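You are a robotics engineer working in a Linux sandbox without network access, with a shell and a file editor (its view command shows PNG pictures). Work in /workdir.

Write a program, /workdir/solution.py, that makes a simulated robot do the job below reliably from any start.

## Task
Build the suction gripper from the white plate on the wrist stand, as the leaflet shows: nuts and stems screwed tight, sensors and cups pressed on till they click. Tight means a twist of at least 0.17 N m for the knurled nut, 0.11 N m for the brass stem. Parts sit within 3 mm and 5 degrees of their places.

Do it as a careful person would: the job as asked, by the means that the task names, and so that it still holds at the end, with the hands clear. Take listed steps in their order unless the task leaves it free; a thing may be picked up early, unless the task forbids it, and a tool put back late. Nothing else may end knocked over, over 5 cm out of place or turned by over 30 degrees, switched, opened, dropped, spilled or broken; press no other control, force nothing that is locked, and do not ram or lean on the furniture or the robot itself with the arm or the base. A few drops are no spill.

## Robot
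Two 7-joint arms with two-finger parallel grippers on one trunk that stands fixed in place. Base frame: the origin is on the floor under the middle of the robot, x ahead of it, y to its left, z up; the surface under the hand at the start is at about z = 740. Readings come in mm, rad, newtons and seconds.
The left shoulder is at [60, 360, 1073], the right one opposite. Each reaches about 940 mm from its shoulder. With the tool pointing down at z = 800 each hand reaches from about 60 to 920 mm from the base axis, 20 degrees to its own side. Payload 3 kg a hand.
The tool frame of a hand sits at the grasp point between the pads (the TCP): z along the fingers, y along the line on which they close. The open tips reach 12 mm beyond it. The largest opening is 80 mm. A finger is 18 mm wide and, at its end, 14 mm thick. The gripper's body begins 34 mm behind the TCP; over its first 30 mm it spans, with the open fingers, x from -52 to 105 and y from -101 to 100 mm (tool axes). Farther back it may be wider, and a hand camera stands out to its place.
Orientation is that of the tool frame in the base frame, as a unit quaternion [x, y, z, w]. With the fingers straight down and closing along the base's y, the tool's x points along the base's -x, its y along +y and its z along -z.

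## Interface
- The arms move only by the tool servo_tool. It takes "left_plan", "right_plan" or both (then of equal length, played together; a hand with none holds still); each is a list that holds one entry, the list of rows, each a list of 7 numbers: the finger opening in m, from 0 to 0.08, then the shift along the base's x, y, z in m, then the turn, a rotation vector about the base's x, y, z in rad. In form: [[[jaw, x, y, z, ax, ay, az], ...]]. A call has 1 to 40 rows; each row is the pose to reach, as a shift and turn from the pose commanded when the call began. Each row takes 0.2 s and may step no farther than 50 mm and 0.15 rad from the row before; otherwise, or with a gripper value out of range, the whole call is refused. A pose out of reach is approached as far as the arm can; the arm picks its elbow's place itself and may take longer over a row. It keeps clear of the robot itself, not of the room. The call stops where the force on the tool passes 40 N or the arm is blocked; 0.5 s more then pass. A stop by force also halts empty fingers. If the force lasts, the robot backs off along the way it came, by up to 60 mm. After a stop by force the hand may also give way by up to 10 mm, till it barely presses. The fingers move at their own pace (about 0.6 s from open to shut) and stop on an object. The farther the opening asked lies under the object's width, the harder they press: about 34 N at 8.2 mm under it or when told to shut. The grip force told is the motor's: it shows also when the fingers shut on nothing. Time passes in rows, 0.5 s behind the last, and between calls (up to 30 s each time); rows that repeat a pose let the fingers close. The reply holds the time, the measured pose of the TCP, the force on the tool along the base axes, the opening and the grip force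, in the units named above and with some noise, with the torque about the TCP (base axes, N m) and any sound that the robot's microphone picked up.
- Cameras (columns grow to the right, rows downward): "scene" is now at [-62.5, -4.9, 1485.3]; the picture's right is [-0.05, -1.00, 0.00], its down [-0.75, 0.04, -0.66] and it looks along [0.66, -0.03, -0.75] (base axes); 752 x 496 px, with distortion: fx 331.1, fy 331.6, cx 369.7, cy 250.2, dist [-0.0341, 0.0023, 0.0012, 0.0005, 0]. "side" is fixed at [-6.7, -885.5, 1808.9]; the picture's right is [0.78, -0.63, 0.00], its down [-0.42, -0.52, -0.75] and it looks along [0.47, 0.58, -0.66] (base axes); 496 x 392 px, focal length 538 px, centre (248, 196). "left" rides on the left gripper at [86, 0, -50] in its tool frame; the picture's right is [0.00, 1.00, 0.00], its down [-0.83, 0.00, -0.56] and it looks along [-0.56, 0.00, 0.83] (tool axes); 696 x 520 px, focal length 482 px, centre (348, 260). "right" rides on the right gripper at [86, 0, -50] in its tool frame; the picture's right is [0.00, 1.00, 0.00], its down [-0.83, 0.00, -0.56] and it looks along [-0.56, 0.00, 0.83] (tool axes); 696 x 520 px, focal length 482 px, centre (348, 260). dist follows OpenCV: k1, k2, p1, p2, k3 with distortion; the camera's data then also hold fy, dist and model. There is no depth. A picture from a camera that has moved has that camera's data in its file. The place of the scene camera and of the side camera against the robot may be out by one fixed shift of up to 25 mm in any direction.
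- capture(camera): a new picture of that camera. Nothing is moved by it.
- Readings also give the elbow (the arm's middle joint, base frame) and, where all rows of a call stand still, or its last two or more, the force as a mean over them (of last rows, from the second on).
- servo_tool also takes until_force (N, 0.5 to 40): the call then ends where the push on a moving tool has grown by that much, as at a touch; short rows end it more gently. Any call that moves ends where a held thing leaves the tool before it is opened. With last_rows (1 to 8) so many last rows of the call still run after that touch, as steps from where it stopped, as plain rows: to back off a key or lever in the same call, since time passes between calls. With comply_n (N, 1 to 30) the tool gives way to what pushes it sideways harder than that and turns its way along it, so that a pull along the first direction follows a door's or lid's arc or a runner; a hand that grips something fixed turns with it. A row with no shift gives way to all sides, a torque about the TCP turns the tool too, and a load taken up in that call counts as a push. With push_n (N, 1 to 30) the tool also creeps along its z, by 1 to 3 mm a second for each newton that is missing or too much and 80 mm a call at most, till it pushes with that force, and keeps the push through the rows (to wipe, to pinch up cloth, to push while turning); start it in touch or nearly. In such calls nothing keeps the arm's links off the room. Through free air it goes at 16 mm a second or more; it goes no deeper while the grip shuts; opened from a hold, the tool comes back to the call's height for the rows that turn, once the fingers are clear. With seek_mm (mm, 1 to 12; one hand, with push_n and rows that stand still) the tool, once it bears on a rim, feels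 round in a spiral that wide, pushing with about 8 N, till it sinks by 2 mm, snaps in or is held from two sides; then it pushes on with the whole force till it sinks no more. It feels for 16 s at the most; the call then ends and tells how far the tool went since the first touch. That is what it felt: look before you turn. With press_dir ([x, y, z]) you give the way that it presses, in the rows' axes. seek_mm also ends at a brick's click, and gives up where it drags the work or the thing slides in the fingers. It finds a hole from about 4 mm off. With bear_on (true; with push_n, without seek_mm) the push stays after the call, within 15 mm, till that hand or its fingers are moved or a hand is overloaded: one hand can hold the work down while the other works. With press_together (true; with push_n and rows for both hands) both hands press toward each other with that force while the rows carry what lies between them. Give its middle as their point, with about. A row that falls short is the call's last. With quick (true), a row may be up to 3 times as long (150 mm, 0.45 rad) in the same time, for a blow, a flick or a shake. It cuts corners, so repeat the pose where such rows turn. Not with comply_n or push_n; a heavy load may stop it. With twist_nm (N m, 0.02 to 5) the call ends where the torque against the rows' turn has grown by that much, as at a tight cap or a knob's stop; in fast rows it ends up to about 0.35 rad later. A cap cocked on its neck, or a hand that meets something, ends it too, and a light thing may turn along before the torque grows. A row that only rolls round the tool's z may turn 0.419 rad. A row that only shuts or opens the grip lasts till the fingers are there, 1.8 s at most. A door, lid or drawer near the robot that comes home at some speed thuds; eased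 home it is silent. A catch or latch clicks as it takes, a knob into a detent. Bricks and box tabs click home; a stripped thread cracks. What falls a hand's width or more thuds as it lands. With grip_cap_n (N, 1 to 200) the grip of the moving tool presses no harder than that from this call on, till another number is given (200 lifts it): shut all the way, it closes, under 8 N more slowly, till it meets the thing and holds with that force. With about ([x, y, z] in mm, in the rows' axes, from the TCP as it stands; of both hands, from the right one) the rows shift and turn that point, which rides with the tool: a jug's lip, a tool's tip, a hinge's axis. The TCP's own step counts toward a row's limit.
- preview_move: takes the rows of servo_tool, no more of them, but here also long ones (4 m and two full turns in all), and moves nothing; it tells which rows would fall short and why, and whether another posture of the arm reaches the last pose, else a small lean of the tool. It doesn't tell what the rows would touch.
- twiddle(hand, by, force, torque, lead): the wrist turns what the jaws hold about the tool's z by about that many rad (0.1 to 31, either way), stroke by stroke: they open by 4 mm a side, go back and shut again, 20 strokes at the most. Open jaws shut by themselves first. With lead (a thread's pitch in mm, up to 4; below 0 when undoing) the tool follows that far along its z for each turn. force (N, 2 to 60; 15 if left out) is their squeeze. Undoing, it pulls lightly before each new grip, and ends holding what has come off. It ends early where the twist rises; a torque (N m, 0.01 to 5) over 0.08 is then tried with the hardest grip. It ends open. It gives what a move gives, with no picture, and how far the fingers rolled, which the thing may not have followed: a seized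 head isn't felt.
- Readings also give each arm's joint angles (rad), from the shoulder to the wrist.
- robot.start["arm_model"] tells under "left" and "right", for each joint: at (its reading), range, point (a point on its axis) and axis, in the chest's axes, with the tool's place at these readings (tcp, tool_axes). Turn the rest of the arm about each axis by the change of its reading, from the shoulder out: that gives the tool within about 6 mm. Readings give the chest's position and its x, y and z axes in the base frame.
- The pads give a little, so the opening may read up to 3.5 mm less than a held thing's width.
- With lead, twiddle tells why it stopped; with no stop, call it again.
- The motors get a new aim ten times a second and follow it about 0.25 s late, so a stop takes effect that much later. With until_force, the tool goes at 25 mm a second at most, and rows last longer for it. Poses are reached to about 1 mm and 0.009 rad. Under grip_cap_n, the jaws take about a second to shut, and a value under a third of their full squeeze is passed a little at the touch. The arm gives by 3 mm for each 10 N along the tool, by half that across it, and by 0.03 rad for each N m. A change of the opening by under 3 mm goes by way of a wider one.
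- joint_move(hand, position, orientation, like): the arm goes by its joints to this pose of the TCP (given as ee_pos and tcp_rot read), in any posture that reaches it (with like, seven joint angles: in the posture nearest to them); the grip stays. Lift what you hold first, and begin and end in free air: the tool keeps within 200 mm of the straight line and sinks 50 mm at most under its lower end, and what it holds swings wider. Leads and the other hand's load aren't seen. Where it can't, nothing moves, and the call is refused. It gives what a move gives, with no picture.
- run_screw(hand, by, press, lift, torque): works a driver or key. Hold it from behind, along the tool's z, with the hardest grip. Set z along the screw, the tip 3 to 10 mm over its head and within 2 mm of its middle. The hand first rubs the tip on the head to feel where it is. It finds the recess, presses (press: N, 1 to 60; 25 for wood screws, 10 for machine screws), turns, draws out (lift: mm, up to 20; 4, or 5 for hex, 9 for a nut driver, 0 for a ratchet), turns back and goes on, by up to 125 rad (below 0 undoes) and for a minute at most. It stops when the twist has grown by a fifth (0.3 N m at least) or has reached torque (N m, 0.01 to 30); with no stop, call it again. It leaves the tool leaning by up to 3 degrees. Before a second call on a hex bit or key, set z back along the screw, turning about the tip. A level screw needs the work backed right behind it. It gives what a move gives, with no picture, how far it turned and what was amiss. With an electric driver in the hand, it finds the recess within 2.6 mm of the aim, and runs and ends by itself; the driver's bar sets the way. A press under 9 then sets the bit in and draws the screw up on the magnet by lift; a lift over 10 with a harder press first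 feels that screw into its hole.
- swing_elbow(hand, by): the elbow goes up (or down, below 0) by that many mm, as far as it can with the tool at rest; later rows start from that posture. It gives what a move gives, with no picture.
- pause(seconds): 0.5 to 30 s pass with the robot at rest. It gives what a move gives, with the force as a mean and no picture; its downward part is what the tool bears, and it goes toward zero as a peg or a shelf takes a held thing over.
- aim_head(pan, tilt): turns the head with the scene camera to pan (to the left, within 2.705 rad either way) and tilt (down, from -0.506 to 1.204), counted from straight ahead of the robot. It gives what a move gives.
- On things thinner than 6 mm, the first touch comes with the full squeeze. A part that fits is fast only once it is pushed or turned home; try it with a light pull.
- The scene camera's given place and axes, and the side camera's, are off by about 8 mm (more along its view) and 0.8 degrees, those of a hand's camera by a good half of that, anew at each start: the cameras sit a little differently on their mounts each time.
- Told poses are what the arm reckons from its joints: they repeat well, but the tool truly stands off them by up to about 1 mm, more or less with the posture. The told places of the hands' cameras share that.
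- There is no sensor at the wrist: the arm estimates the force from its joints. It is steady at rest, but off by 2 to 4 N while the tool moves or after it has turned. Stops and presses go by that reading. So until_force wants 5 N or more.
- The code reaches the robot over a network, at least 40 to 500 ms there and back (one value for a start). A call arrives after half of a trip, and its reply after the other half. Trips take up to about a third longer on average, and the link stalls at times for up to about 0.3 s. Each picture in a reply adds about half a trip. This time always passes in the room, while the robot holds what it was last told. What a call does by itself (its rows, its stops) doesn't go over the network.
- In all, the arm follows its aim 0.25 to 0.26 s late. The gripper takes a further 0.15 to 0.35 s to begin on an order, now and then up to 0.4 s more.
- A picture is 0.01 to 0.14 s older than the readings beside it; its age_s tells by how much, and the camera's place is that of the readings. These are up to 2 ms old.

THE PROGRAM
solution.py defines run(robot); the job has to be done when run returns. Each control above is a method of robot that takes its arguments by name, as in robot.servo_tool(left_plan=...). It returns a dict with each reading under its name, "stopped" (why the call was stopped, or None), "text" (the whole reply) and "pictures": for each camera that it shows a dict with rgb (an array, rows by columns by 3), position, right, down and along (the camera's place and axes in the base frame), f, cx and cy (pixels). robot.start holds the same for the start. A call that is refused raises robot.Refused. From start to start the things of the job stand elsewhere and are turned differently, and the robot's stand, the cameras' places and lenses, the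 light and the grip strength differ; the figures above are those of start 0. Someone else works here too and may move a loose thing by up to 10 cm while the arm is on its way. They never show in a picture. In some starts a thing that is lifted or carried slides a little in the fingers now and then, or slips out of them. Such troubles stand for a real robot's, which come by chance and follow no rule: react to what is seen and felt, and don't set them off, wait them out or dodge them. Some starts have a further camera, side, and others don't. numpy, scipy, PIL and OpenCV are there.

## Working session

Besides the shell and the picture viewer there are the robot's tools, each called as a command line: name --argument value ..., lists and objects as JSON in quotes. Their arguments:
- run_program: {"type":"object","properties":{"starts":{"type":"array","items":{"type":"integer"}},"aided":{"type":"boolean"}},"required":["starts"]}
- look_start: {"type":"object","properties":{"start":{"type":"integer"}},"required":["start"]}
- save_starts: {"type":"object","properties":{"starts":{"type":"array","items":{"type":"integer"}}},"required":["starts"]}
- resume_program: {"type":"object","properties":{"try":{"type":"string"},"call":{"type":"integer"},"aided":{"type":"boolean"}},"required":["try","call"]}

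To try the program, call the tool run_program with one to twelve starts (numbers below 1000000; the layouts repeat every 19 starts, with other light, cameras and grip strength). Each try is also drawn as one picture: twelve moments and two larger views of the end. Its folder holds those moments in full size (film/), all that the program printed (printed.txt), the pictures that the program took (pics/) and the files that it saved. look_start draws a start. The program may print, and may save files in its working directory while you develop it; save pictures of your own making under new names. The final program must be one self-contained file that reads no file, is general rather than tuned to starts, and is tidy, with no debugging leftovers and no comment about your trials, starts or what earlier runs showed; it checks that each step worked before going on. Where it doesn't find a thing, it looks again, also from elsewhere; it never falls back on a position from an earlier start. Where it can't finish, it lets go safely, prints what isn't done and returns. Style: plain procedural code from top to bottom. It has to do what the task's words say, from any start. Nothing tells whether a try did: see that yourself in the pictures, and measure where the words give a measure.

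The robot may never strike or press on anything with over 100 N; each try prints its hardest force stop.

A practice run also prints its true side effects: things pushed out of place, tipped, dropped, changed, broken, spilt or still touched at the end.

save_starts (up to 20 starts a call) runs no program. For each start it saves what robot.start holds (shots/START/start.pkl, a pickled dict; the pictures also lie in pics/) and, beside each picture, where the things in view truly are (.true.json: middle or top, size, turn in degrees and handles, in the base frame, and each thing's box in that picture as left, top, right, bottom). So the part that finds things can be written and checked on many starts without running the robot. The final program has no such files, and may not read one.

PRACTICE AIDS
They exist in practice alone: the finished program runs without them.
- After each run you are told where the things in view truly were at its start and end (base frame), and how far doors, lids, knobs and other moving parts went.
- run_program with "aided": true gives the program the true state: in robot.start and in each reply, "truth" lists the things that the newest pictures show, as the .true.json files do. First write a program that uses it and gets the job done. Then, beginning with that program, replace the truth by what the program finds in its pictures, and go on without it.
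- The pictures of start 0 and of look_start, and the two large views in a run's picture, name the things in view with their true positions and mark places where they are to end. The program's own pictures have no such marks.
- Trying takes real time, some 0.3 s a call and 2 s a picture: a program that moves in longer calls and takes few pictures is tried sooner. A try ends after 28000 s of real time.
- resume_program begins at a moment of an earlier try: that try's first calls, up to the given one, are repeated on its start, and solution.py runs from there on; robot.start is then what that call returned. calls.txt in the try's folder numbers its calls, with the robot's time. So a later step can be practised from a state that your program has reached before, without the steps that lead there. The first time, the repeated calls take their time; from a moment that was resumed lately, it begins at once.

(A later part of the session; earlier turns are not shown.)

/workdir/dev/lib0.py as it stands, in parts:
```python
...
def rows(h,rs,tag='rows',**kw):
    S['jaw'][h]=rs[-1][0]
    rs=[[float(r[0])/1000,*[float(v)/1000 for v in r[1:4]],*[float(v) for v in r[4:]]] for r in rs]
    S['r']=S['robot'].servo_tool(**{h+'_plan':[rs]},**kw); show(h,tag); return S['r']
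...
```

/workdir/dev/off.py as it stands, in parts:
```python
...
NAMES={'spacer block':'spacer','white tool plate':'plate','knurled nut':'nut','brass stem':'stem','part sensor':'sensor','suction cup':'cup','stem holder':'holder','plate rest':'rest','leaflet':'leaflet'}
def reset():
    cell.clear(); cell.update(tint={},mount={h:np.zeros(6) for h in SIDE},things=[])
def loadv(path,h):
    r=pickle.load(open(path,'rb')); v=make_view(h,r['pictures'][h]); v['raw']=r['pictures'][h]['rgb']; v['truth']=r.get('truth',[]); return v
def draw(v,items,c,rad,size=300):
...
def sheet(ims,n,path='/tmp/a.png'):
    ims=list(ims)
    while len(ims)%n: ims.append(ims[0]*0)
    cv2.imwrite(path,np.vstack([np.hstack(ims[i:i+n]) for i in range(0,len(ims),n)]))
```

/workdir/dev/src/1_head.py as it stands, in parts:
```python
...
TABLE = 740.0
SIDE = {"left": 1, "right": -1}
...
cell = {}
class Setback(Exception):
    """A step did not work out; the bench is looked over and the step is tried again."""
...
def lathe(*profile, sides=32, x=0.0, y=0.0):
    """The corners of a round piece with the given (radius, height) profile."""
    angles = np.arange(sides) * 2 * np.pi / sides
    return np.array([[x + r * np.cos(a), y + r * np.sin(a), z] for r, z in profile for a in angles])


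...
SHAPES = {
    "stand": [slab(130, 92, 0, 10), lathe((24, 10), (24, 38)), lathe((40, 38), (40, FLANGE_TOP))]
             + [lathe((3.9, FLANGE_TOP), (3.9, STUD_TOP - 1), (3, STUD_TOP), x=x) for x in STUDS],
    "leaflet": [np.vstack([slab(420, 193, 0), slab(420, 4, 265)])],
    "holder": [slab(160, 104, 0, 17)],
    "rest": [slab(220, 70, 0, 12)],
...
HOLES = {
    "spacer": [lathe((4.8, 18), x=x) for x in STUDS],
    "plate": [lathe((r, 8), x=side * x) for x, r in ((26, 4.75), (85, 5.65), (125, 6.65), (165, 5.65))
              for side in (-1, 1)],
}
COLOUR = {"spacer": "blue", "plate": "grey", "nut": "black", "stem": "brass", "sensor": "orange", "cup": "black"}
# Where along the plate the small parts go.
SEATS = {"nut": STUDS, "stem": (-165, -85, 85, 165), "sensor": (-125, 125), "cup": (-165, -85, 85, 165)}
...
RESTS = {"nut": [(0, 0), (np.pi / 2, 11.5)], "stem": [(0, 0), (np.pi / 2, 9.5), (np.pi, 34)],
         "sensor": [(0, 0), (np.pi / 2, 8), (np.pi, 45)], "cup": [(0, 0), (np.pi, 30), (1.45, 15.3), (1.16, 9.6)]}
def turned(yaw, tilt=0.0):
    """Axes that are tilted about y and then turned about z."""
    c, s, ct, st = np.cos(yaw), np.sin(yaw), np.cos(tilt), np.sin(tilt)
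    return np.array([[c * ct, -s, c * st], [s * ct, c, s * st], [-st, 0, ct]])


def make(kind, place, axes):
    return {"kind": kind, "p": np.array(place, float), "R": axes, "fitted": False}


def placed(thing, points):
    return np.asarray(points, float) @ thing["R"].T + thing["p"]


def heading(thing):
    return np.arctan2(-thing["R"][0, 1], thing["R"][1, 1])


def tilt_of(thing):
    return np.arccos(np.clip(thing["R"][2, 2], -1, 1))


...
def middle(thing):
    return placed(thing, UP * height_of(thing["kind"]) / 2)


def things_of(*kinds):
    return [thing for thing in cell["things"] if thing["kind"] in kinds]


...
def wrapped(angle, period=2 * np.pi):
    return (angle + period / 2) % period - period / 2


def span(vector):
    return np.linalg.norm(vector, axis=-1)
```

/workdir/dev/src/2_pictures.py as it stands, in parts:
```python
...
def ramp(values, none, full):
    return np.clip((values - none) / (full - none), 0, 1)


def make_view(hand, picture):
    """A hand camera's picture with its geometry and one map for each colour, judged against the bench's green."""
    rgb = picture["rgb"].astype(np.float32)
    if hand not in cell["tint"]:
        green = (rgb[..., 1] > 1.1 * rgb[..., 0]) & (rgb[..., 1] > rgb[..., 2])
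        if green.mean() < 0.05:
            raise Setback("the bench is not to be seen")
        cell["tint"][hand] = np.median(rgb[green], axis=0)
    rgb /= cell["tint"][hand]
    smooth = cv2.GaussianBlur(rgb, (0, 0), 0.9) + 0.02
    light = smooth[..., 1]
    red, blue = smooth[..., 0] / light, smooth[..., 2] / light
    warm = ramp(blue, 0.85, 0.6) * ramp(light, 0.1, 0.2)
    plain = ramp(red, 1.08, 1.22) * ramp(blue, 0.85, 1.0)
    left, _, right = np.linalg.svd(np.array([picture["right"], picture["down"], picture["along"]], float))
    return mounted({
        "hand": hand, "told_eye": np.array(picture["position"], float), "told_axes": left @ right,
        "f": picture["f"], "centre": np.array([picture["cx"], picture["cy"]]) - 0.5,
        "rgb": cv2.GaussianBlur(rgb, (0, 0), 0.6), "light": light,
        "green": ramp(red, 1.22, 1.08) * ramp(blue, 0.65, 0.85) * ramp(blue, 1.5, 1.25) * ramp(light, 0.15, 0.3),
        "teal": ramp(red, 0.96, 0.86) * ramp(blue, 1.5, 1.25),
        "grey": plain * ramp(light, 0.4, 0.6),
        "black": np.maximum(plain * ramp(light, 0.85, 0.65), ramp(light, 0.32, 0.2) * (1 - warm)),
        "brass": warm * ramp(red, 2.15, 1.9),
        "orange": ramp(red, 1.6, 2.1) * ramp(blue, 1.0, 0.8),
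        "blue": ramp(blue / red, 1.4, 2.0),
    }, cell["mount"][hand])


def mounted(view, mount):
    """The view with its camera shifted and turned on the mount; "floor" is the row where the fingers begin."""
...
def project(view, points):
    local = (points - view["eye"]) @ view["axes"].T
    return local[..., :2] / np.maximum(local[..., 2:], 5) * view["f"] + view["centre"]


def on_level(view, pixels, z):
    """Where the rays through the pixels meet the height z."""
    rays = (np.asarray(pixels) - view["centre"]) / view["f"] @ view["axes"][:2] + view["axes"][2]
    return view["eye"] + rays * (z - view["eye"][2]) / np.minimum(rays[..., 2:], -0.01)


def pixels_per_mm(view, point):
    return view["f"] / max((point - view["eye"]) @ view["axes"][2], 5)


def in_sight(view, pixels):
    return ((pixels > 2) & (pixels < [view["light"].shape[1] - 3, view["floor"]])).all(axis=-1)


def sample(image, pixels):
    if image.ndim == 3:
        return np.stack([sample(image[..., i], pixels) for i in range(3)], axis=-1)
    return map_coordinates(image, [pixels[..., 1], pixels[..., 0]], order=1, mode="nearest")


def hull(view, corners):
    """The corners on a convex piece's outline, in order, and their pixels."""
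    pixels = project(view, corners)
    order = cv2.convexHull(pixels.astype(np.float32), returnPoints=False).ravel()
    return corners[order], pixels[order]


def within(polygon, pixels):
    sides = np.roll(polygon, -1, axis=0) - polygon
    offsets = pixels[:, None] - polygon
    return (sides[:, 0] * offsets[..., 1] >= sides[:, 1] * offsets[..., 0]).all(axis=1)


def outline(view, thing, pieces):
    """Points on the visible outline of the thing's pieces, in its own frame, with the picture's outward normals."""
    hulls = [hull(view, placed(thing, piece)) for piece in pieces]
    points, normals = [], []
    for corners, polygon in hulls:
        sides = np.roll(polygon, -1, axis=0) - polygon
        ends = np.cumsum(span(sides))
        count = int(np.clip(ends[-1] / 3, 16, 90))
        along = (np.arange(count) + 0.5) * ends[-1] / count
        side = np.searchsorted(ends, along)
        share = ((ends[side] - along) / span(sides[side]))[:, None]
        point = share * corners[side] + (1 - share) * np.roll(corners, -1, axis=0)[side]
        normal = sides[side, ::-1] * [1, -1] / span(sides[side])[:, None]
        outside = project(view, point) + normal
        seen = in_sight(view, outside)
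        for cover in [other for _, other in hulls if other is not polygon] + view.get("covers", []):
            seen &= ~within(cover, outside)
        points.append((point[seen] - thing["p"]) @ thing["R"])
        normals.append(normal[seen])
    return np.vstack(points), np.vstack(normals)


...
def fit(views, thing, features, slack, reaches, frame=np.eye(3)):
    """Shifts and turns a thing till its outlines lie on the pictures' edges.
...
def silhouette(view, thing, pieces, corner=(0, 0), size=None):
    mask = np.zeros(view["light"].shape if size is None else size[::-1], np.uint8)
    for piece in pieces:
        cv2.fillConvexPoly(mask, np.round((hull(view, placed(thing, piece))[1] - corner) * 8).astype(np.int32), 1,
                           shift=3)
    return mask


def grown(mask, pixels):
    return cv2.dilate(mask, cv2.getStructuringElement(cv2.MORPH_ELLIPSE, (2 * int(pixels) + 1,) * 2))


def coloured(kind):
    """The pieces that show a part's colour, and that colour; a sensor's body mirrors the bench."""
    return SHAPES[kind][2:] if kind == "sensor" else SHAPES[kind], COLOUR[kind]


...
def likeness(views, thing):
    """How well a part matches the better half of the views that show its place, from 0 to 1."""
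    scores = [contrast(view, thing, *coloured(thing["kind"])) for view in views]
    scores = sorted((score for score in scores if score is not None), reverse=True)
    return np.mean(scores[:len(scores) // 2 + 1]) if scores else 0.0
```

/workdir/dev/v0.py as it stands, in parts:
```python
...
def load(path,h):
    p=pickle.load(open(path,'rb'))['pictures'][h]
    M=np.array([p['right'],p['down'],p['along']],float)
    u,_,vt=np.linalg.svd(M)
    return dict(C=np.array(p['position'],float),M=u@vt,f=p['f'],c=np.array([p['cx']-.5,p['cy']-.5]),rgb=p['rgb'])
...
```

```bash
cd /workdir && cat dev/lib0.py && cat solution.py && ls runs shots && ls runs/009_start0
```

```text
import numpy as np, cv2, pickle
np.set_printoptions(suppress=True)
from scipy.spatial.transform import Rotation as Rot
S = {}
DOWN = Rot.from_quat([0, 1, 0, 0])
def ori(yaw=0, pitch=0, roll=0):
    return Rot.from_euler('z', yaw, degrees=True) * Rot.from_euler('y', -pitch, degrees=True) * Rot.from_euler('x', roll, degrees=True)* DOWN
def init(robot):
    S['robot'] = robot; S['r'] = robot.start
    S['jaw'] = {h: min(80, robot.start[h + '_opening']) for h in ('left', 'right')}
def pos(h): return np.array(S['r'][h + '_ee_pos'], float)
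def rot(h): return Rot.from_quat(S['r'][h + '_tcp_rot'])
def show(h, tag=''):
    r = S['r']
    extra = [l for l in r['text'].split('\n') if not l.startswith(('left', 'right', 'chest', 'head', 'time'))]
    print(tag, 't', r['time'], h, r[h + '_ee_pos'], np.round((rot(h) * DOWN.inv()).as_euler('xyz', degrees=True), 2), 'F', r[h + '_wrist_force'], 'T', r[h + '_ft_torque'], 'open', r[h + '_opening'], r[h + '_grasp_force'], extra, list(r.get('pictures', {})))
def move(h, p=None, R=None, jaw=None, step=40, hold=0, **kw):
    if jaw is not None: S['jaw'][h] = jaw
    d = np.zeros(3) if p is None else np.array(p, float) - pos(h)
    w = np.zeros(3) if R is None else (R * rot(h).inv()).as_rotvec()
    n = int(max(1, np.ceil(np.linalg.norm(d) / step), np.ceil(np.linalg.norm(w) / 0.14)))
    rows = [[S['jaw'][h] / 1000, *(d * k / n / 1000), *(w * k / n)] for k in list(range(1, n + 1)) + [n] * hold]
    rows = [[float(v) for v in r] for r in rows]
    S['r'] = S['robot'].servo_tool(**{h + '_plan': [rows]}, **kw)
    show(h, 'move')
    return S['r']
def snap(c, name):
    r = S['robot'].capture(camera=c)
    pickle.dump(r, open(name + '.pkl', 'wb'))
    cv2.imwrite(name + '.png', r['pictures'][c]['rgb'][..., ::-1])
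    return r
def look(h, target, R, dist):
    along = R.apply([-0.563, 0, 0.826]); off = R.apply([86, 0, -50])
    move(h, np.array(target) - along * dist - off, R)
def settle(h,p,R,n=3):
    for i in range(n):
        move(h,p,R)
        if np.linalg.norm(pos(h)-p)<0.25 and (R*rot(h).inv()).magnitude()<0.004: break
def shift(h,d,**kw): return move(h,pos(h)+d,**kw)
def truth(c,name,tag):
    r=snap(c,tag); print('TRUTH',tag,[(t['centre'],t['yaw'],t['tilt']) for t in r['truth'] if name in t['name']])
def call(h,f,**kw):
    S['r']=getattr(S['robot'],f)(**kw); show(h,f); return S['r']
def rows(h,rs,tag='rows',**kw):
    S['jaw'][h]=rs[-1][0]
    rs=[[float(r[0])/1000,*[float(v)/1000 for v in r[1:4]],*[float(v) for v in r[4:]]] for r in rs]
    S['r']=S['robot'].servo_tool(**{h+'_plan':[rs]},**kw); show(h,tag); return S['r']
def jaw(h,j,**kw): return rows(h,[[j,0,0,0,0,0,0]],'jaw',**kw)
def roll(h,a,n,dz=0,**kw): return rows(h,[[S['jaw'][h],0,0,dz*k/n,0,0,-a*k/n] for k in range(1,n+1)],'roll',**kw)
def allow(h): return S['r'][h+" joints allow a turn about the tool's z of"]
import numpy as np, cv2, pickle
np.set_printoptions(suppress=True)
from scipy.spatial.transform import Rotation as Rot
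S = {}
DOWN = Rot.from_quat([0, 1, 0, 0])
def ori(yaw=0, pitch=0, roll=0):
    return Rot.from_euler('z', yaw, degrees=True) * Rot.from_euler('y', -pitch, degrees=True) * Rot.from_euler('x', roll, degrees=True)* DOWN
def init(robot):
    S['robot'] = robot; S['r'] = robot.start
    S['jaw'] = {h: min(80, robot.start[h + '_opening']) for h in ('left', 'right')}
def pos(h): return np.array(S['r'][h + '_ee_pos'], float)
def rot(h): return Rot.from_quat(S['r'][h + '_tcp_rot'])
def show(h, tag=''):
    r = S['r']
    extra = [l for l in r['text'].split('\n') if not l.startswith(('left', 'right', 'chest', 'head', 'time'))]
    print(tag, 't', r['time'], h, r[h + '_ee_pos'], np.round((rot(h) * DOWN.inv()).as_euler('xyz', degrees=True), 2), 'F', r[h + '_wrist_force'], 'T', r[h + '_ft_torque'], 'open', r[h + '_opening'], r[h + '_grasp_force'], extra, list(r.get('pictures', {})))
def move(h, p=None, R=None, jaw=None, step=40, hold=0, **kw):
    if jaw is not None: S['jaw'][h] = jaw
    d = np.zeros(3) if p is None else np.array(p, float) - pos(h)
    w = np.zeros(3) if R is None else (R * rot(h).inv()).as_rotvec()
    n = int(max(1, np.ceil(np.linalg.norm(d) / step), np.ceil(np.linalg.norm(w) / 0.14)))
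    rows = [[S['jaw'][h] / 1000, *(d * k / n / 1000), *(w * k / n)] for k in list(range(1, n + 1)) + [n] * hold]
    rows = [[float(v) for v in r] for r in rows]
    S['r'] = S['robot'].servo_tool(**{h + '_plan': [rows]}, **kw)
    show(h, 'move')
    return S['r']
def snap(c, name):
    r = S['robot'].capture(camera=c)
    pickle.dump(r, open(name + '.pkl', 'wb'))
    cv2.imwrite(name + '.png', r['pictures'][c]['rgb'][..., ::-1])
    return r
def look(h, target, R, dist):
    along = R.apply([-0.563, 0, 0.826]); off = R.apply([86, 0, -50])
    move(h, np.array(target) - along * dist - off, R)
def settle(h,p,R,n=3):
    for i in range(n):
        move(h,p,R)
        if np.linalg.norm(pos(h)-p)<0.25 and (R*rot(h).inv()).magnitude()<0.004: break
def shift(h,d,**kw): return move(h,pos(h)+d,**kw)
def truth(c,name,tag):
    r=snap(c,tag); print('TRUTH',tag,[(t['centre'],t['yaw'],t['tilt']) for t in r['truth'] if name in t['name']])
def call(h,f,**kw):
    S['r']=getattr(S['robot'],f)(**kw); show(h,f); return S['r']
def rows(h,rs,tag='rows',**kw):
    S['jaw'][h]=rs[-1][0]
    rs=[[float(r[0])/1000,*[float(v)/1000 for v in r[1:4]],*[float(v) for v in r[4:]]] for r in rs]
    S['r']=S['robot'].servo_tool(**{h+'_plan':[rs]},**kw); show(h,tag); return S['r']
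def jaw(h,j,**kw): return rows(h,[[j,0,0,0,0,0,0]],'jaw',**kw)
def roll(h,a,n,dz=0,**kw): return rows(h,[[S['jaw'][h],0,0,dz*k/n,0,0,-a*k/n] for k in range(1,n+1)],'roll',**kw)
def allow(h): return S['r'][h+" joints allow a turn about the tool's z of"]
def shot(h,name):
    r=S['robot'].capture(camera=h); r['reading']={k:v for k,v in S['r'].items() if k!='pictures'}
    pickle.dump(r,open(name+'.pkl','wb'))
def run(robot):
    init(robot)
    pl=[t for t in robot.start['truth'] if 'white' in t['name']][0]
    for h,s in (('left',1),('right',-1)): move(h,[380,560*s,1040])
    for h,s in (('left',1),('right',-1)):
        for i,(x,y) in enumerate([(445,420),(585,420),(715,420),(700,150),(585,150),(445,150)]):
            move(h,[x,y*s,1100],ori(0,-12),step=49); shot(h,f'sv_{h}{i}')
        c=np.array(pl['centre'])
        for i,(yaw,z) in enumerate([(0,930),(-90,900),(0,860),(90,900)]):
            move(h,[c[0],c[1]+55*s,z],ori(-s*yaw),step=49); shot(h,f'cal_{h}{i}')
        if s>0: move(h,[380,560*s,1040],ori(),step=49)
def show(*a): pass
runs:
003_start0
004_start0
005_start0
006_start0
007_start0
008_start0
009_start0
009_start10
009_start11
009_start12
009_start15
009_start16
009_start17
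009_start2
009_start4
009_start7
009_start8
009_start9

shots:
0
1
10
11
12
13
14
15
16
17
18
19
2
20
3
38
4
5
6
7
8
9
cal_left0.pkl
cal_left1.pkl
cal_left2.pkl
cal_left3.pkl
cal_right0.pkl
cal_right1.pkl
cal_right2.pkl
cal_right3.pkl
calls.txt
film
film.png
pics
printed.txt
solution.py
sv_left0.pkl
sv_left1.pkl
sv_left2.pkl
sv_left3.pkl
sv_left4.pkl
sv_left5.pkl
sv_right0.pkl
sv_right1.pkl
sv_right2.pkl
sv_right3.pkl
sv_right4.pkl
sv_right5.pkl
```

View /workdir/start0/pics/000_scene.png

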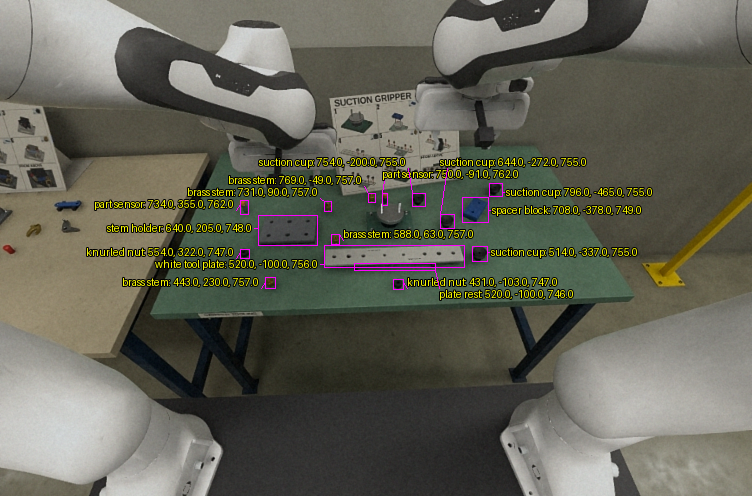

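```bash
cd /workdir/dev && cat > t2.py <<'EOF'
exec(open('off.py').read())
s=int(sys.argv[1])
ims=[]
reset()
for h in ('left','right'):
    for i in range(6):
        v=loadv(f'../runs/009_start{s}/sv_{h}{i}.pkl',h)
        ims.append(cv2.resize(v['raw'][...,::-1],None,fx=.75,fy=.75,interpolation=cv2.INTER_AREA))
sheet(ims,3)
for t in v['truth']: print(t)
EOF
python t2.py 7; python - <<'EOF'
import pickle
s=pickle.load(open('/workdir/shots/7/start.pkl','rb'))
print(s.keys()); print(s['arm_model']); print(s['text'])
EOF
```

```text
{'name': 'spacer block', 'centre': [653.0, -466.0, 749.0], 'size': [90.0, 48.0, 18.0], 'yaw': -36.0, 'tilt': 0, 'foot_top_z': [740.0, 758.0]}
{'name': 'white tool plate', 'centre': [547.0, -161.0, 756.0], 'size': [380.0, 56.0, 8.0], 'yaw': -89.0, 'tilt': 0, 'foot_top_z': [752.0, 760.0]}
{'name': 'knurled nut', 'centre': [650.0, 9.0, 747.0], 'size': [23.0, 23.0, 14.0], 'yaw': -146.0, 'tilt': 0, 'foot_top_z': [740.0, 754.0]}
{'name': 'knurled nut', 'centre': [468.0, 72.0, 747.0], 'size': [23.0, 23.0, 14.0], 'yaw': -10.0, 'tilt': 0, 'foot_top_z': [740.0, 754.0]}
{'name': 'brass stem', 'centre': [789.0, 113.0, 757.0], 'size': [22.0, 19.0, 34.0], 'yaw': -156.0, 'tilt': 0, 'foot_top_z': [740.0, 774.0]}
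{'name': 'brass stem', 'centre': [710.0, -32.0, 767.0], 'size': [22.0, 19.0, 34.0], 'yaw': 90.0, 'tilt': 0, 'foot_top_z': [750.0, 784.0]}
{'name': 'brass stem', 'centre': [818.0, 19.0, 757.0], 'size': [22.0, 19.0, 34.0], 'yaw': -90.0, 'tilt': 0, 'foot_top_z': [740.0, 774.0]}
{'name': 'brass stem', 'centre': [795.0, -157.0, 757.0], 'size': [22.0, 19.0, 34.0], 'yaw': 107.0, 'tilt': 0, 'foot_top_z': [740.0, 774.0]}
{'name': 'part sensor', 'centre': [588.0, 258.0, 762.0], 'size': [16.0, 16.0, 45.0], 'yaw': 147.0, 'tilt': 0, 'foot_top_z': [740.0, 785.0]}
{'name': 'part sensor', 'centre': [713.0, 47.0, 762.0], 'size': [16.0, 16.0, 45.0], 'yaw': -39.0, 'tilt': 0, 'foot_top_z': [740.0, 785.0]}
{'name': 'suction cup', 'centre': [719.0, -345.0, 755.0], 'size': [38.0, 36.0, 30.0], 'yaw': -102.0, 'tilt': 0, 'foot_top_z': [740.0, 770.0]}
{'name': 'suction cup', 'centre': [643.0, -308.0, 755.0], 'size': [38.0, 36.0, 30.0], 'yaw': -86.0, 'tilt': 0, 'foot_top_z': [740.0, 770.0]}
{'name': 'suction cup', 'centre': [696.0, -234.0, 755.0], 'size': [38.0, 36.0, 30.0], 'yaw': 106.0, 'tilt': 0, 'foot_top_z': [740.0, 770.0]}
{'name': 'suction cup', 'centre': [632.0, -212.0, 755.0], 'size': [38.0, 36.0, 30.0], 'yaw': -153.0, 'tilt': 0, 'foot_top_z': [740.0, 770.0]}
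{'name': 'plate rest', 'centre': [547.0, -161.0, 746.0], 'size': [220.0, 70.0, 12.0], 'yaw': -89.0, 'tilt': 0, 'foot_top_z': [740.0, 752.0]}
dict_keys(['stopped', 'text', 'time', 'left_ee_pos', 'left_tcp_rot', 'left_wrist_force', 'left_ft_torque', 'left_opening', 'left_grasp_force', 'left_joint angles', 'left_elbow', 'right_ee_pos', 'right_tcp_rot', 'right_wrist_force', 'right_ft_torque', 'right_opening', 'right_grasp_force', 'right_joint angles', 'right_elbow', 'chest position', 'chest axes', 'head pan, tilt', 'pictures', 'arm_model'])
{'left': {'at': [0.55606, -0.2714, 0.15167, 2.34485, 0.04608, 1.06552, 0.68068], 'range': [[-2.86234, 2.86234], [-1.72788, 1.72788], [-2.86234, 2.86234], [0.10472, 3.03687], [-2.86234, 2.86234], [-0.57596, 3.12414], [-3.64774, 2.07694]], 'point': [[60.0, 360.0, 0.0], [60.0, 360.0, 0.0], [-11.9, 404.7, 304.4], [48.2, 352.6, 326.3], [338.2, 113.4, 212.6], [338.2, 113.4, 212.6], [406.6, 58.0, 105.6]], 'axis': [[0.0, 0.0, -1.0], [0.5278, 0.8494, 0.0], [0.2277, -0.1415, -0.9634], [0.6454, 0.7628, 0.0405], [-0.6806, 0.5501, 0.4839], [0.6287, 0.7776, 0.0002], [-0.0002, 0.0, 1.0]], 'slides': [False, False, False, False, False, False, False], 'tcp': [406.6, 58.0, 5.6], 'tool_axes': [[-1.0, -0.0007, -0.0002], [-0.0007, 1.0, 0.0], [0.0002, 0.0, -1.0]]}, 'right': {'at': [0.10856, -0.25831, 0.09477, 2.38499, 0.02845, 1.01421, 0.1857], 'range': [[-2.86234, 2.86234], [-1.72788, 1.72788], [-2.86234, 2.86234], [0.10472, 3.03687], [-2.86234, 2.86234], [-0.57596, 3.12414], [-3.64774, 2.07694]], 'point': [[60.0, -360.0, 0.0], [60.0, -360.0, 0.0], [-20.2, -368.7, 305.5], [57.9, -352.4, 326.5], [420.7, -282.0, 193.6], [420.7, -282.0, 193.6], [507.2, -265.8, 86.6]], 'axis': [[0.0, 0.0, 1.0], [-0.1084, 0.9941, 0.0], [-0.2539, -0.0277, 0.9668], [-0.1988, 0.9797,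 -0.0242], [0.8344, 0.1563, -0.5285], [-0.1841, 0.9829, -0.0001], [-0.0002, -0.0001, -1.0]], 'slides': [False, False, False, False, False, False, False], 'tcp': [507.1, -265.8, -13.4], 'tool_axes': [[-1.0, 0.0006, 0.0002], [0.0006, 1.0, -0.0001], [-0.0002, -0.0001, -1.0]]}}
time: 0.0
left_ee_pos: [406.6, 58.1, 1078.7]
left_tcp_rot: [-0.001, 1.0, 0.0, 0.0]
left_wrist_force: [0.0, 0.0, 0.0]
left_ft_torque: [0.0, 0.0, 0.0]
left_opening: 80.0
left_grasp_force: 0.1
left_joint angles: [0.557, -0.271, 0.152, 2.344, 0.045, 1.066, 0.681]
left_elbow: [48.0, 353.0, 1399.0]
right_ee_pos: [507.4, -265.7, 1059.6]
right_tcp_rot: [0.0, 1.0, 0.0, 0.0]
right_wrist_force: [0.0, 0.0, 0.0]
right_ft_torque: [0.0, 0.0, 0.0]
right_opening: 80.0
right_grasp_force: 0.0
right_joint angles: [0.108, -0.258, 0.094, 2.384, 0.028, 1.014, 0.185]
right_elbow: [58.0, -352.1, 1399.1]
chest position: [-0.0, -0.2, 1073.0]
chest axes: [[1.0, 0.0004, 0.0], [-0.0004, 1.0, 0.0], [0.0, 0.0, 1.0]]
head pan, tilt: [-0.087, 0.815]
```

View /tmp/a.png

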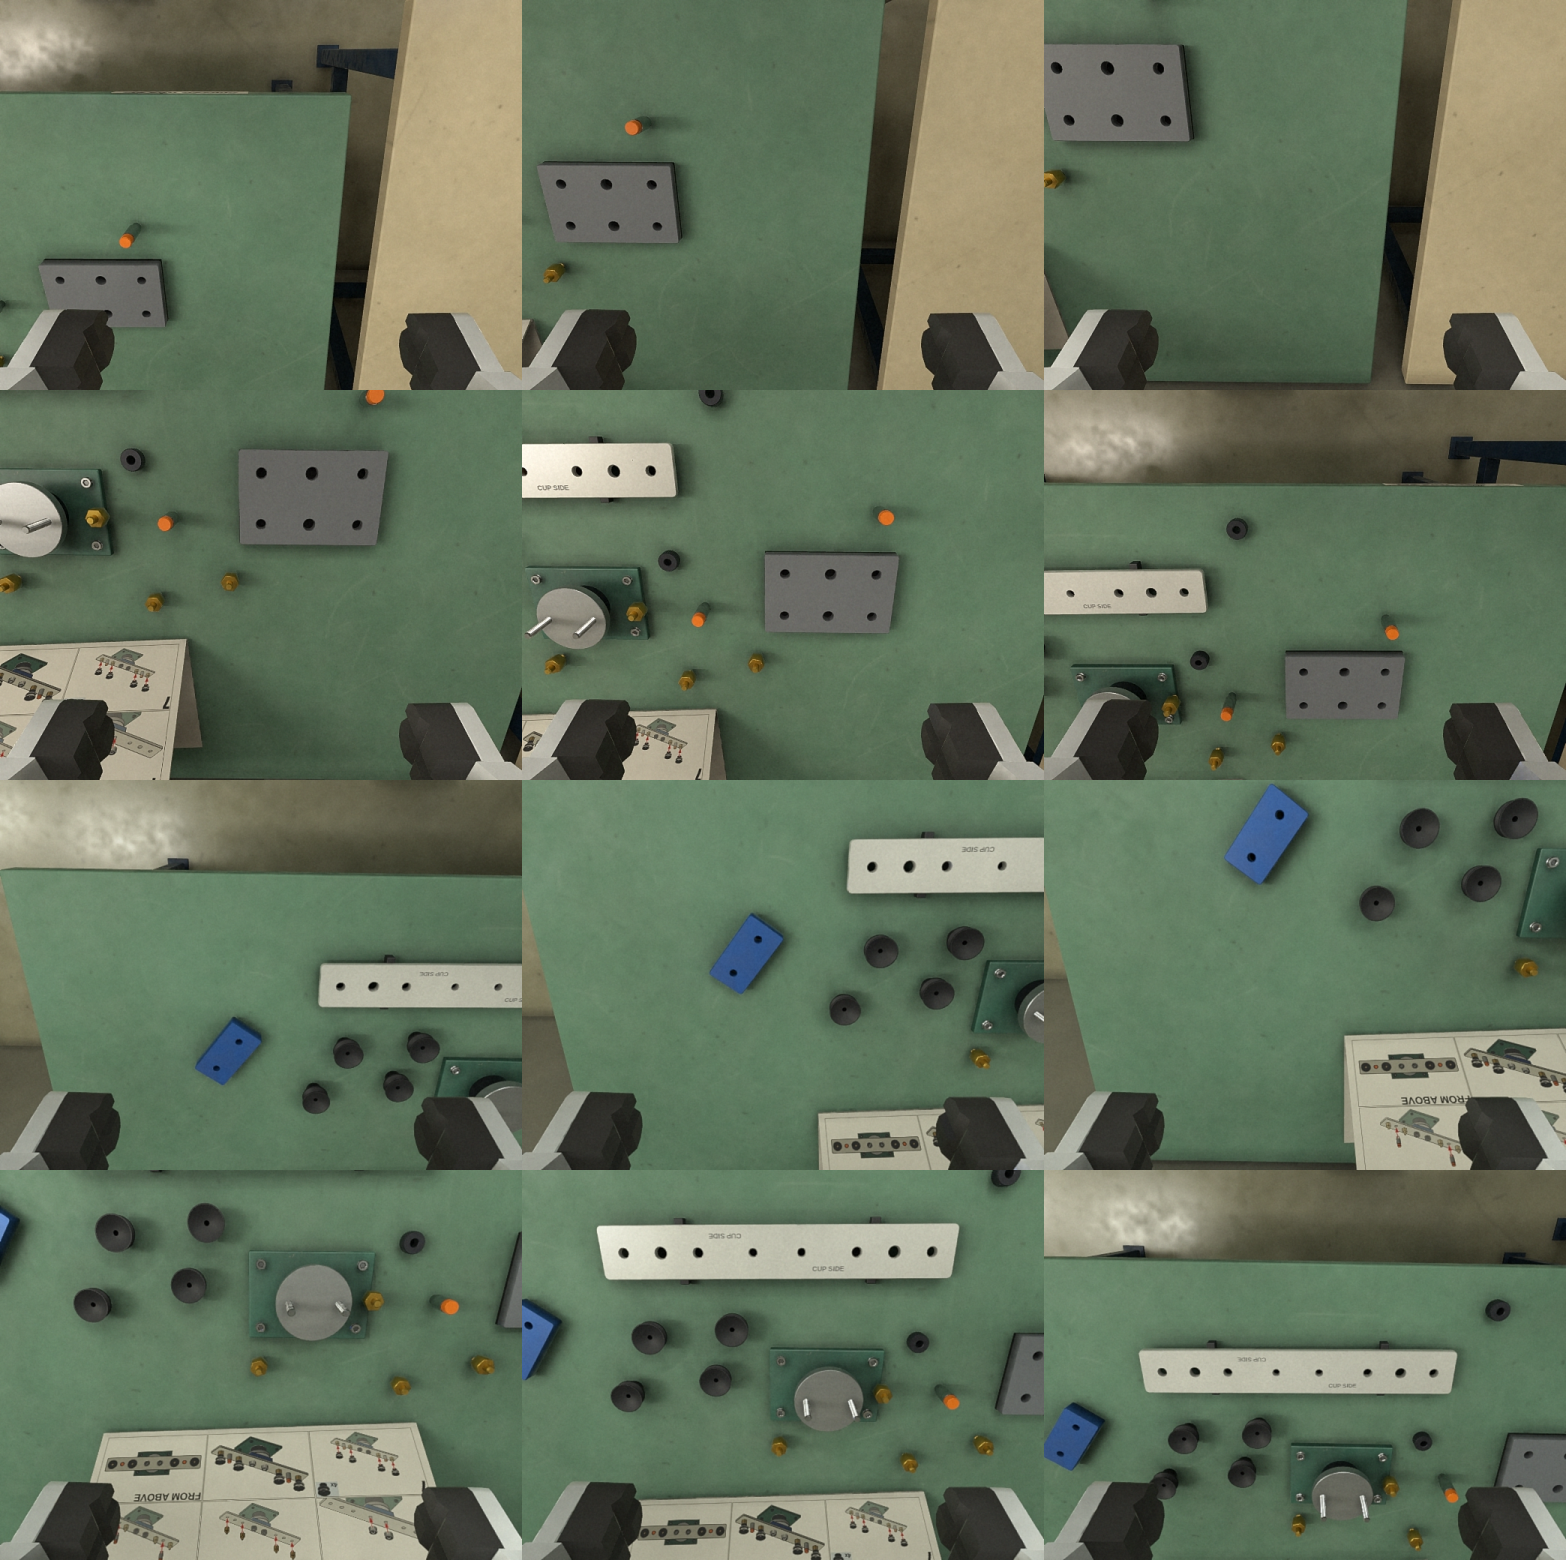

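```bash
cd /workdir/dev && python - <<'EOF'
import re
p='src/2_pictures.py'; s=open(p).read()
s=s.replace('''        "teal": ramp(red, 0.96, 0.86) * ramp(blue, 1.5, 1.25),\n''','')
s=s.replace('''"light": light,\n''','''"light": light, "dark": -light,\n''')
s=s.replace('''[other for _, other in hulls if other is not polygon] + view.get("covers", []):''','''(other for _, other in hulls if other is not polygon):''')
open(p,'w').write(s)
p='src/1_head.py'; s=open(p).read()
s=s.replace('''COLOUR = {"spacer": "blue", "plate": "grey", "nut": "black", "stem": "brass", "sensor": "orange", "cup": "black"}''',
'''SCREWS = [lathe((4.5, 10), (4.5, 14), x=x, y=y) for x in (-55, 55) for y in (-36.5, 36.5)]
COLOUR = {"spacer": "blue", "nut": "black", "stem": "brass", "sensor": "orange", "cup": "black"}''')
open(p,'w').write(s)
p='src/2_pictures.py'; s=open(p).read()
s=s.replace('''    return SHAPES[kind][2:] if kind == "sensor" else SHAPES[kind], COLOUR[kind]
''','''    return SHAPES[kind][2:3] if kind in ("sensor", "stand") else SHAPES[kind], COLOUR.get(kind, "grey")
''').replace('''The pieces that show a part's colour, and that colour; a sensor's body mirrors the bench.''','''The pieces that show a thing's colour, and that colour; a sensor's body and the stand's base are green.''')
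open(p,'w').write(s)
EOF
cat > src/3_finding.py <<'EOF'
# ---------------------------------------------------------------------------------------------------------------------
# Finding the things
# ---------------------------------------------------------------------------------------------------------------------

# Charts are level maps of the bench, with x along their columns and y along their rows.
CHART_CORNER, CHART_SIZE, CHART_STEP = np.array([250.0, -800.0]), (450, 800), 2.0


def on_chart(points):
    return (np.asarray(points)[..., :2] - CHART_CORNER) / CHART_STEP


def chart(views, colour, z):
    """A colour at the height z, as the mean over the views that show each place."""
    total, count = np.zeros((2, *CHART_SIZE[::-1]), np.float32)
    for view in views:
        lens = np.array([[view["f"], 0, view["centre"][0]], [0, view["f"], view["centre"][1]], [0, 0, 1]])
        level = np.column_stack([np.eye(3, 2) * CHART_STEP, np.append(CHART_CORNER, z) - view["eye"]])
        image = view[colour][:int(view["floor"])]
        for layer, source in ((total, image), (count, np.ones_like(image))):
            layer += cv2.warpPerspective(source, lens @ view["axes"] @ level, CHART_SIZE,
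                                         flags=cv2.INTER_LINEAR | cv2.WARP_INVERSE_MAP)
    return total / np.maximum(count, 1)


def footprint(thing, pieces):
    mask = np.zeros(CHART_SIZE[::-1], np.uint8)
    for piece in pieces:
        corners = np.round(on_chart(placed(thing, piece)) * 8).astype(np.int32)
        cv2.fillConvexPoly(mask, cv2.convexHull(corners), 1, shift=3)
    return mask


def find_bench(views):
    green = cv2.erode((chart(views, "green", TABLE) > 0.6).astype(np.uint8), np.ones((5, 5)))
    patches = cv2.findContours(green, cv2.RETR_EXTERNAL, cv2.CHAIN_APPROX_SIMPLE)[0]
    if not patches:
        raise Setback("the bench is not to be seen")
    return cv2.fillConvexPoly(np.zeros_like(green), cv2.convexHull(max(patches, key=cv2.contourArea)), 1)


def matches(image, kind, pieces, yaw):
    """For each place on a chart, the colour inside the pieces' footprint less that around it."""
    centre, half = np.array(CHART_SIZE) // 2, int(span(np.vstack(pieces)[:, :2]).max() / CHART_STEP) + 8
    inside = footprint(make(kind, [*(CHART_CORNER + centre * CHART_STEP), 0], turned(yaw)), pieces)
    inside = inside[centre[1] - half:centre[1] + half + 1, centre[0] - half:centre[0] + half + 1]
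    around = grown(inside, 5) - inside
    return cv2.filter2D(image, -1, inside / inside.sum() - around / around.sum(), borderType=cv2.BORDER_CONSTANT)


def features_of(kind):
    """The outlines by which a thing is placed finely."""
    if kind == "stand":
        return [([SHAPES[kind][2][32:]] + SHAPES[kind][3:], "rgb"), (SCREWS, "grey")]
    if kind in HOLES:
        return [coloured(kind), (HOLES[kind], "dark")]
    return [coloured(kind), (SHAPES[kind], "rgb")]


def find_large(views, kind, support=TABLE):
    """The best match for a large thing where none is known yet, or None."""
    pieces, colour = coloured(kind)
    image = chart(views, colour, support + (0 if kind == "leaflet" else pieces[0][:, 2].max())) * cell["bench"]
    for other in things_of("plate", "holder", "stand"):
        image *= 1 - footprint(other, SHAPES[other["kind"]]) * (colour == "grey")
    yaws = np.radians(np.arange(0, 180, 3))
    peaks = [cv2.minMaxLoc(matches(image, kind, pieces, yaw)) for yaw in (yaws[:1] if kind == "stand" else yaws)]
    best = np.argmax([peak[1] for peak in peaks])
    _, score, _, spot = peaks[best]
    if score < 0.3:
        return None
    if kind == "stand":
        image = chart(views, "grey", support + 13)
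        best = np.argmax([matches(image, kind, SCREWS, yaw)[spot[1] - 2:spot[1] + 3, spot[0] - 2:spot[0] + 3].max()
                          for yaw in yaws])
    thing = make(kind, [*(CHART_CORNER + np.array(spot) * CHART_STEP), support], turned(yaws[best]))
    thing["score"] = score
    return fit(views, thing, features_of(kind) if kind == "stand" else [(pieces, colour)],
               [10, 10, 0, 0, 0, 0.1], (8, 4, 3))[0]


def solve_mount(views, plate):
    """The camera's true seat on the hand, from views of the plate; also the error that is left, in pixels."""
    holes = np.array([rim.mean(axis=0) for rim in HOLES["plate"]])
    sightings = []
    for view in views:
        rough = fit([view], plate, [coloured("plate")], [10, 10, 5, 0.01, 0.01, 0.03], (18, 10, 4))[0]
        dark = (view["light"] < 0.6 * np.median(view["light"][silhouette(view, rough, SHAPES["plate"]) > 0]))
        _, _, stats, blobs = cv2.connectedComponentsWithStats(dark.astype(np.uint8))
        for hole, rim in zip(holes, HOLES["plate"]):
            place = placed(rough, hole)
            spots = on_level(view, blobs, place[2])
            areas = stats[:, 4] / pixels_per_mm(view, place) ** 2
            spots = spots[(span(spots - place) < 16) & (areas > 35) & (areas < 260)]
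            if len(spots) == 1 and in_sight(view, project(view, spots[0] + 1.3 * (rim - hole))).all():
                seen, share = fit([view], dict(rough, p=rough["p"] + spots[0] - place), [([rim], "dark")],
                                  [3, 3, 0, 0, 0, 0], (1.5, 1))
                if share > 0.6:
                    sightings.append((view, hole, project(view, placed(seen, hole))))
    if len({id(view) for view, _, _ in sightings}) < len(views) or len(sightings) < 3 * len(views):
        return np.zeros(6), np.inf

    def errors(guess):
        shifted = make("plate", plate["p"] + [*guess[6:8], 0], turned(heading(plate) + guess[8]))
        return np.concatenate([project(mounted(view, guess[:6]), placed(shifted, hole)) - pixel
                               for view, hole, pixel in sightings] + [guess[:3] / 15, guess[3:6] / 0.02])

    result = least_squares(errors, np.zeros(9), x_scale=[1, 1, 1, 0.005, 0.005, 0.005, 1, 1, 0.005], loss="soft_l1")
    return result.x[:6], np.sqrt(np.mean(result.fun[:-6] ** 2))


def supports(place):
    """The heights of what a part could rest on at this place."""
    heights = [TABLE]
    for thing in things_of("stand", "holder", "plate", "spacer"):
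        piece = SHAPES[thing["kind"]][0]
        if (abs((place - thing["p"]) @ thing["R"])[:2] < piece.max(axis=0)[:2]).all():
            heights.append(thing["p"][2] + piece[:, 2].max())
    return heights


def settled(views, thing, reaches, give=0.0):
    """A small part fitted to the views as it rests, with its score; give is the slack of its height."""
    turning = 0.3 if thing["kind"] == "stem" or abs(thing["R"][2, 2]) < 0.9 else 0
    thing, share = fit(views, thing, features_of(thing["kind"]), [5, 5, give, 0, 0, turning], reaches)
    return dict(thing, score=(2 * likeness(views, thing) + share) / 3)


def explain(views, view, pixel, kinds):
    """The small part that best accounts for a patch of colour, or None."""
    levels = {level for z in (0, 25, 50, 75, 100) for level in supports(on_level(view, pixel, TABLE + z))}
    guesses = []
    for kind in kinds:
        centre = np.vstack(coloured(kind)[0]).mean(axis=0)
        for (tilt, foot), level in ((rest, level) for rest in RESTS[kind] for level in levels):
            for yaw in np.arange(0, 6.28, np.pi / 6) if np.sin(tilt) > 0.1 else (0, 0.5) if kind == "stem" else (0,):
                lift = turned(yaw, tilt) @ centre
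                guess = make(kind, on_level(view, pixel, level + foot + lift[2]) - lift, turned(yaw, tilt))
                if level in supports(middle(guess)):
                    guesses.append((likeness(views, guess), guess))
    guesses.sort(key=lambda pair: -pair[0])
    fitted = [settled(views, guess, (4, 2, 1.5)) for score, guess in guesses[:12]
              if score > max(0.25, guesses[0][0] - 0.15)]
    return max((thing for thing in fitted if thing["score"] > 0.5), key=lambda thing: thing["score"], default=None)


def find_small(views, kinds):
    """Adds the small parts of these kinds that the views show and that are not known yet."""
    patches = []
    for view, colour in ((view, colour) for view in views for colour in sorted({COLOUR[kind] for kind in kinds})):
        scale = pixels_per_mm(view, on_level(view, view["centre"], TABLE))
        mask = cv2.morphologyEx((view[colour][:int(view["floor"])] > 0.5).astype(np.uint8), cv2.MORPH_CLOSE,
                                np.ones((int(2 * scale) | 1,) * 2))
        mask = grown(1 - grown(1 - mask, 2.5 * scale), 2.5 * scale)
        _, _, stats, centres = cv2.connectedComponentsWithStats(mask)
        for area, pixel in zip(stats[1:, 4], centres[1:]):
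            place = on_level(view, pixel, TABLE + 15)
            if area > (200 if colour == "black" else 70) * pixels_per_mm(view, place) ** 2 \
                    and sample(cell["bench"], on_chart(place[None]))[0]:
                patches.append((span(pixel - view["centre"] + [0, 80]), view, colour, pixel))
    for _, view, colour, pixel in sorted(patches, key=lambda patch: patch[0]):
        known = [thing for thing in cell["things"] if COLOUR.get(thing["kind"]) == colour] + things_of("leaflet")
        if not any(within(hull(view, placed(thing, np.vstack(SHAPES[thing["kind"]])))[1], pixel[None])
                   for thing in known):
            part = explain(views, view, pixel, [kind for kind in SEATS if COLOUR[kind] == colour])
            if part and all(span(middle(part) - middle(thing)) > 14 for thing in known):
                cell["things"].append(part)


EOF
cat > t3.py <<'EOF'
exec(open('off.py').read())
starts=[int(a) for a in sys.argv[1:]] or [0,2,4,7,8,9,10,11,12,15,16,17]
for s in starts:
    reset(); t0=time.time()
    d=f'../runs/009_start{s}'
    views=[loadv(f'{d}/sv_{h}{i}.pkl',h) for h in SIDE for i in (1,0,2,3,4,5)]
    truth={(t['name'],tuple(t['centre'])):t for v in views for t in v['truth']}
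    cell['bench']=find_bench(views)
    plate=find_large(views,'plate',752)
    print('START',s,'plate',plate['p'],round(plate['score'],2),'t',round(time.time()-t0,1))
    for h in SIDE:
        cv=[loadv(f'{d}/cal_{h}{i}.pkl',h) for i in range(4)]
        m,e=solve_mount(cv,plate); cell['mount'][h]=m
        print('  mount',h,m[:3],np.degrees(m[3:]),round(e,2))
    views=[mounted(v,cell['mount'][v['hand']]) for v in views]
    t1=time.time()
    for k,z in (('plate',752),('holder',740),('stand',740),('leaflet',740),('spacer',740)):
        t=find_large(views,k,z)
        if t: cell['things'].append(t)
        else: print('  MISSING',k)
    t2=time.time()
    find_small(views,list(SEATS))
    print('  times',round(t1-t0,1),round(t2-t1,1),round(time.time()-t2,1),{k:len(things_of(k)) for k in SEATS})
    out=[]
    for t in cell['things']:
        c=[u for u in truth.values() if NAMES.get(u['name'])==t['kind']]
        if not c: out.append(f"{t['kind']} {t['p']} {np.degrees(heading(t)):.1f} s{t['score']:.2f}"); continue
        u=min(c,key=lambda u:span(middle(t)-u['centre'])); e=middle(t)-u['centre']
        dy=wrapped(np.degrees(heading(t))-u['yaw'],60 if t['kind']=='stem' else 180)
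        out.append(f"{t['kind']} e{span(e):.1f}"+(f" y{dy:.0f}" if t['kind'] not in('nut','cup','sensor') else '')+f" s{t['score']:.2f}"+(f" tilt {np.degrees(tilt_of(t)):.0f}/{u['tilt']} {np.degrees(heading(t)):.0f}/{u['yaw']}" if u['tilt'] or tilt_of(t)>.1 else ''))
    print('  ',' | '.join(out))
    pickle.dump({k:cell[k] for k in ('things','mount','tint','bench')},open(f'/tmp/cell{s}.pkl','wb'))
EOF
python t3.py 0 7 4
```

```text
START 0 plate [518.41 -97.28 752.  ] 0.86 t 1.4
  mount left [-3.2   0.49  0.97] [-0.1  -0.03  0.01] 0.3
  mount right [-3.25  3.86 -5.52] [ 0.06 -0.36 -0.25] 0.27
  times 1.8 4.9 3.2 {'nut': 2, 'stem': 3, 'sensor': 2, 'cup': 4}
   plate e1.0 y0 s0.90 | holder e1.2 y-0 s0.88 | stand [660.2 -99.7 740. ] 90.8 s0.90 | leaflet e34.4 y10 s0.37 | spacer e1.1 y0 s0.87 | stem e0.6 y1 s0.74 tilt 180/0 -6/-7.0 | cup e1.5 s0.88 | nut e5.3 s0.57 tilt 90/0 154/70.0 | sensor e2.4 s0.68 | sensor e1.7 s0.78 | cup e1.2 s0.88 | stem e0.8 y22 s0.67 tilt 180/0 -5/93.0 | stem e1.8 y-15 s0.67 tilt 180/0 -0/15.0 | cup e1.0 s0.88 | nut e4.8 s0.59 tilt 90/0 110/35.0 | cup e1.4 s0.90
START 7 plate [ 548.44 -155.89  752.  ] 0.82 t 1.1
  mount left [0.59 2.01 0.89] [-0.64 -0.01  0.27] 0.47
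  mount right [-1.81  1.88  4.72] [-0.57  0.31  0.27] 0.32
  MISSING leaflet
  times 1.4 4.7 4.2 {'nut': 2, 'stem': 4, 'sensor': 2, 'cup': 4}
   plate e0.2 y-0 s0.84 | holder e1.3 y-0 s0.86 | stand [709.76 -99.65 740.  ] 90.3 s0.87 | spacer e1.0 y0 s0.84 | cup e2.2 s0.71 | stem e1.7 y14 s0.63 | stem e0.6 y7 s0.70 | nut e0.6 s0.55 | cup e0.7 s0.74 | cup e2.1 s0.73 | sensor e1.3 s0.63 | sensor e0.5 s0.81 | cup e1.0 s0.73 | stem e10.6 y-7 s0.51 tilt 180/0 23/90.0 | nut e0.5 s0.63 | stem e1.4 y3 s0.72
START 4 plate [509.42 -78.3  752.  ] 0.77 t 1.1
  mount left [-0.08 -0.74 -3.1 ] [-0.47  0.05  0.02] 0.22
  mount right [-2.69  0.19  1.33] [ 0.17 -0.29 -0.19] 0.19
  times 1.3 4.9 2.0 {'nut': 2, 'stem': 4, 'sensor': 2, 'cup': 3}
   plate e1.7 y0 s0.90 | holder e0.9 y0 s0.89 | stand [659.28  -0.3  740.  ] 90.4 s0.87 | leaflet e53.5 y-19 s0.44 | spacer e0.6 y-0 s0.78 | nut e0.4 s0.56 | cup e1.1 s0.81 | stem e2.5 y-1 s0.73 tilt 180/0 2/123.0 | stem e1.1 y-4 s0.74 | sensor e0.6 s0.74 | nut e0.4 s0.62 | stem e1.5 y-5 s0.71 tilt 180/0 22/27.0 | cup e0.6 s0.82 | sensor e4.2 s0.56 tilt 90/90 -25/-103.0 | cup e1.2 s0.83 | stem e1.8 y-2 s0.80
```

```bash
cd /workdir/dev && ls ../runs/004_start0 ../runs/005_start0 ../runs/006_start0 ../runs/008_start0 | grep -v png | tr '\n' ' '; cat > t4.py <<'EOF'
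exec(open('off.py').read())
reset(); cell.update(pickle.load(open('/tmp/cell0.pkl','rb')))
ims=[]
def lv(p):
    r=pickle.load(open(p,'rb')); return loadv(p,list(r['pictures'])[0])
for kind,names in (('nut',['nut','nut1','nut2']),('stem',['stem','stem1','stem2']),('sensor',['sensor','sensor1','sensor2']),('cup',['cup','cup2'])):
    vs=[lv(p) for n in names for p in glob.glob(f'../runs/00[45]_start0/{n}.pkl')]
    c=on_level(vs[0],vs[0]['centre'],755)
    u=min([u for u in vs[0]['truth'] if NAMES.get(u['name'])==kind],key=lambda u:span(c-u['centre']))
    t=make(kind,[*u['centre'][:2],740],turned(np.radians(u['yaw'])))
    t=settled(vs,t,(3,2,1))
    print(kind,u['centre'],u['yaw'],t['p'],np.degrees(heading(t)),t['score'],len(vs))
    for v in vs: ims.append(draw(v,[(t,SHAPES[kind])],middle(t),28,400))
sheet(ims,4)
EOF
python t4.py
```

```text
../runs/004_start0: calls.txt film leaf_00.pkl leaf_01.pkl leaf_02.pkl leaf_10.pkl leaf_11.pkl leaf_12.pkl leaf_20.pkl leaf_21.pkl leaf_22.pkl leaf_all.pkl pics plate0.pkl plate1.pkl printed.txt solution.py stand0.pkl stand1.pkl  ../runs/005_start0: cal0.pkl cal1.pkl cal2.pkl cal3.pkl cal4.pkl cal5.pkl cal6.pkl calls.txt cup.pkl cup2.pkl film holder.pkl holder1.pkl holder2.pkl jaw0.pkl jaw16.pkl jaw30.pkl jaw50.pkl jaw80.pkl nut.pkl nut1.pkl nut2.pkl pics printed.txt sensor.pkl sensor1.pkl sensor2.pkl solution.py spacer.pkl stand.pkl stem.pkl stem1.pkl stem2.pkl  ../runs/006_start0: calls.txt film nut_above.pkl nut_held.pkl nut_on.pkl nut_tw0.pkl nut_tw1.pkl nut_tw2.pkl pics pl_above.pkl pl_held.pkl pl_on.pkl printed.txt solution.py sp_above.pkl sp_held.pkl sp_on.pkl  ../runs/008_start0: calls.txt cup_above.pkl cup_end.pkl cup_held.pkl cup_on.pkl cup_push10.pkl cup_push18.pkl cup_push26.pkl film nut0.pkl nut1.pkl nut2.pkl nut3.pkl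 nut4.pkl nut5.pkl nut6.pkl nut7.pkl nut8.pkl pics printed.txt sens_above.pkl sens_held.pkl sens_on.pkl sens_push10.pkl sens_push18.pkl sens_push26.pkl solution.py stem0.pkl stem1.pkl stem2.pkl stem3.pkl stem4.pkl stem5.pkl stem6.pkl stem7.pkl stem8.pkl stem_above.pkl stem_first.pkl stem_held.pkl stem_on.pkl stem_push.pkl tnut15_0.2.pkl tnut200_0.2.pkl tnut22_0.2.pkl tstem12_0.2.pkl tstem16_0.2.pkl nut [554.0, 322.0, 747.0] 35.0 [554.34 322.01 740.  ] 35.000000000630564 0.6897684535222073 3
stem [731.0, 90.0, 757.0] -7.0 [731.    90.53 740.  ] -5.081331892697165 0.7873414744127979 3
sensor [734.0, 355.0, 762.0] -154.0 [733.99 355.08 740.  ] -154.00000000001006 0.8478965570697676 3
cup [644.0, -272.0, 755.0] -127.0 [ 645.25 -271.4   740.  ] -126.99999999994375 0.8956801276053152 2
```

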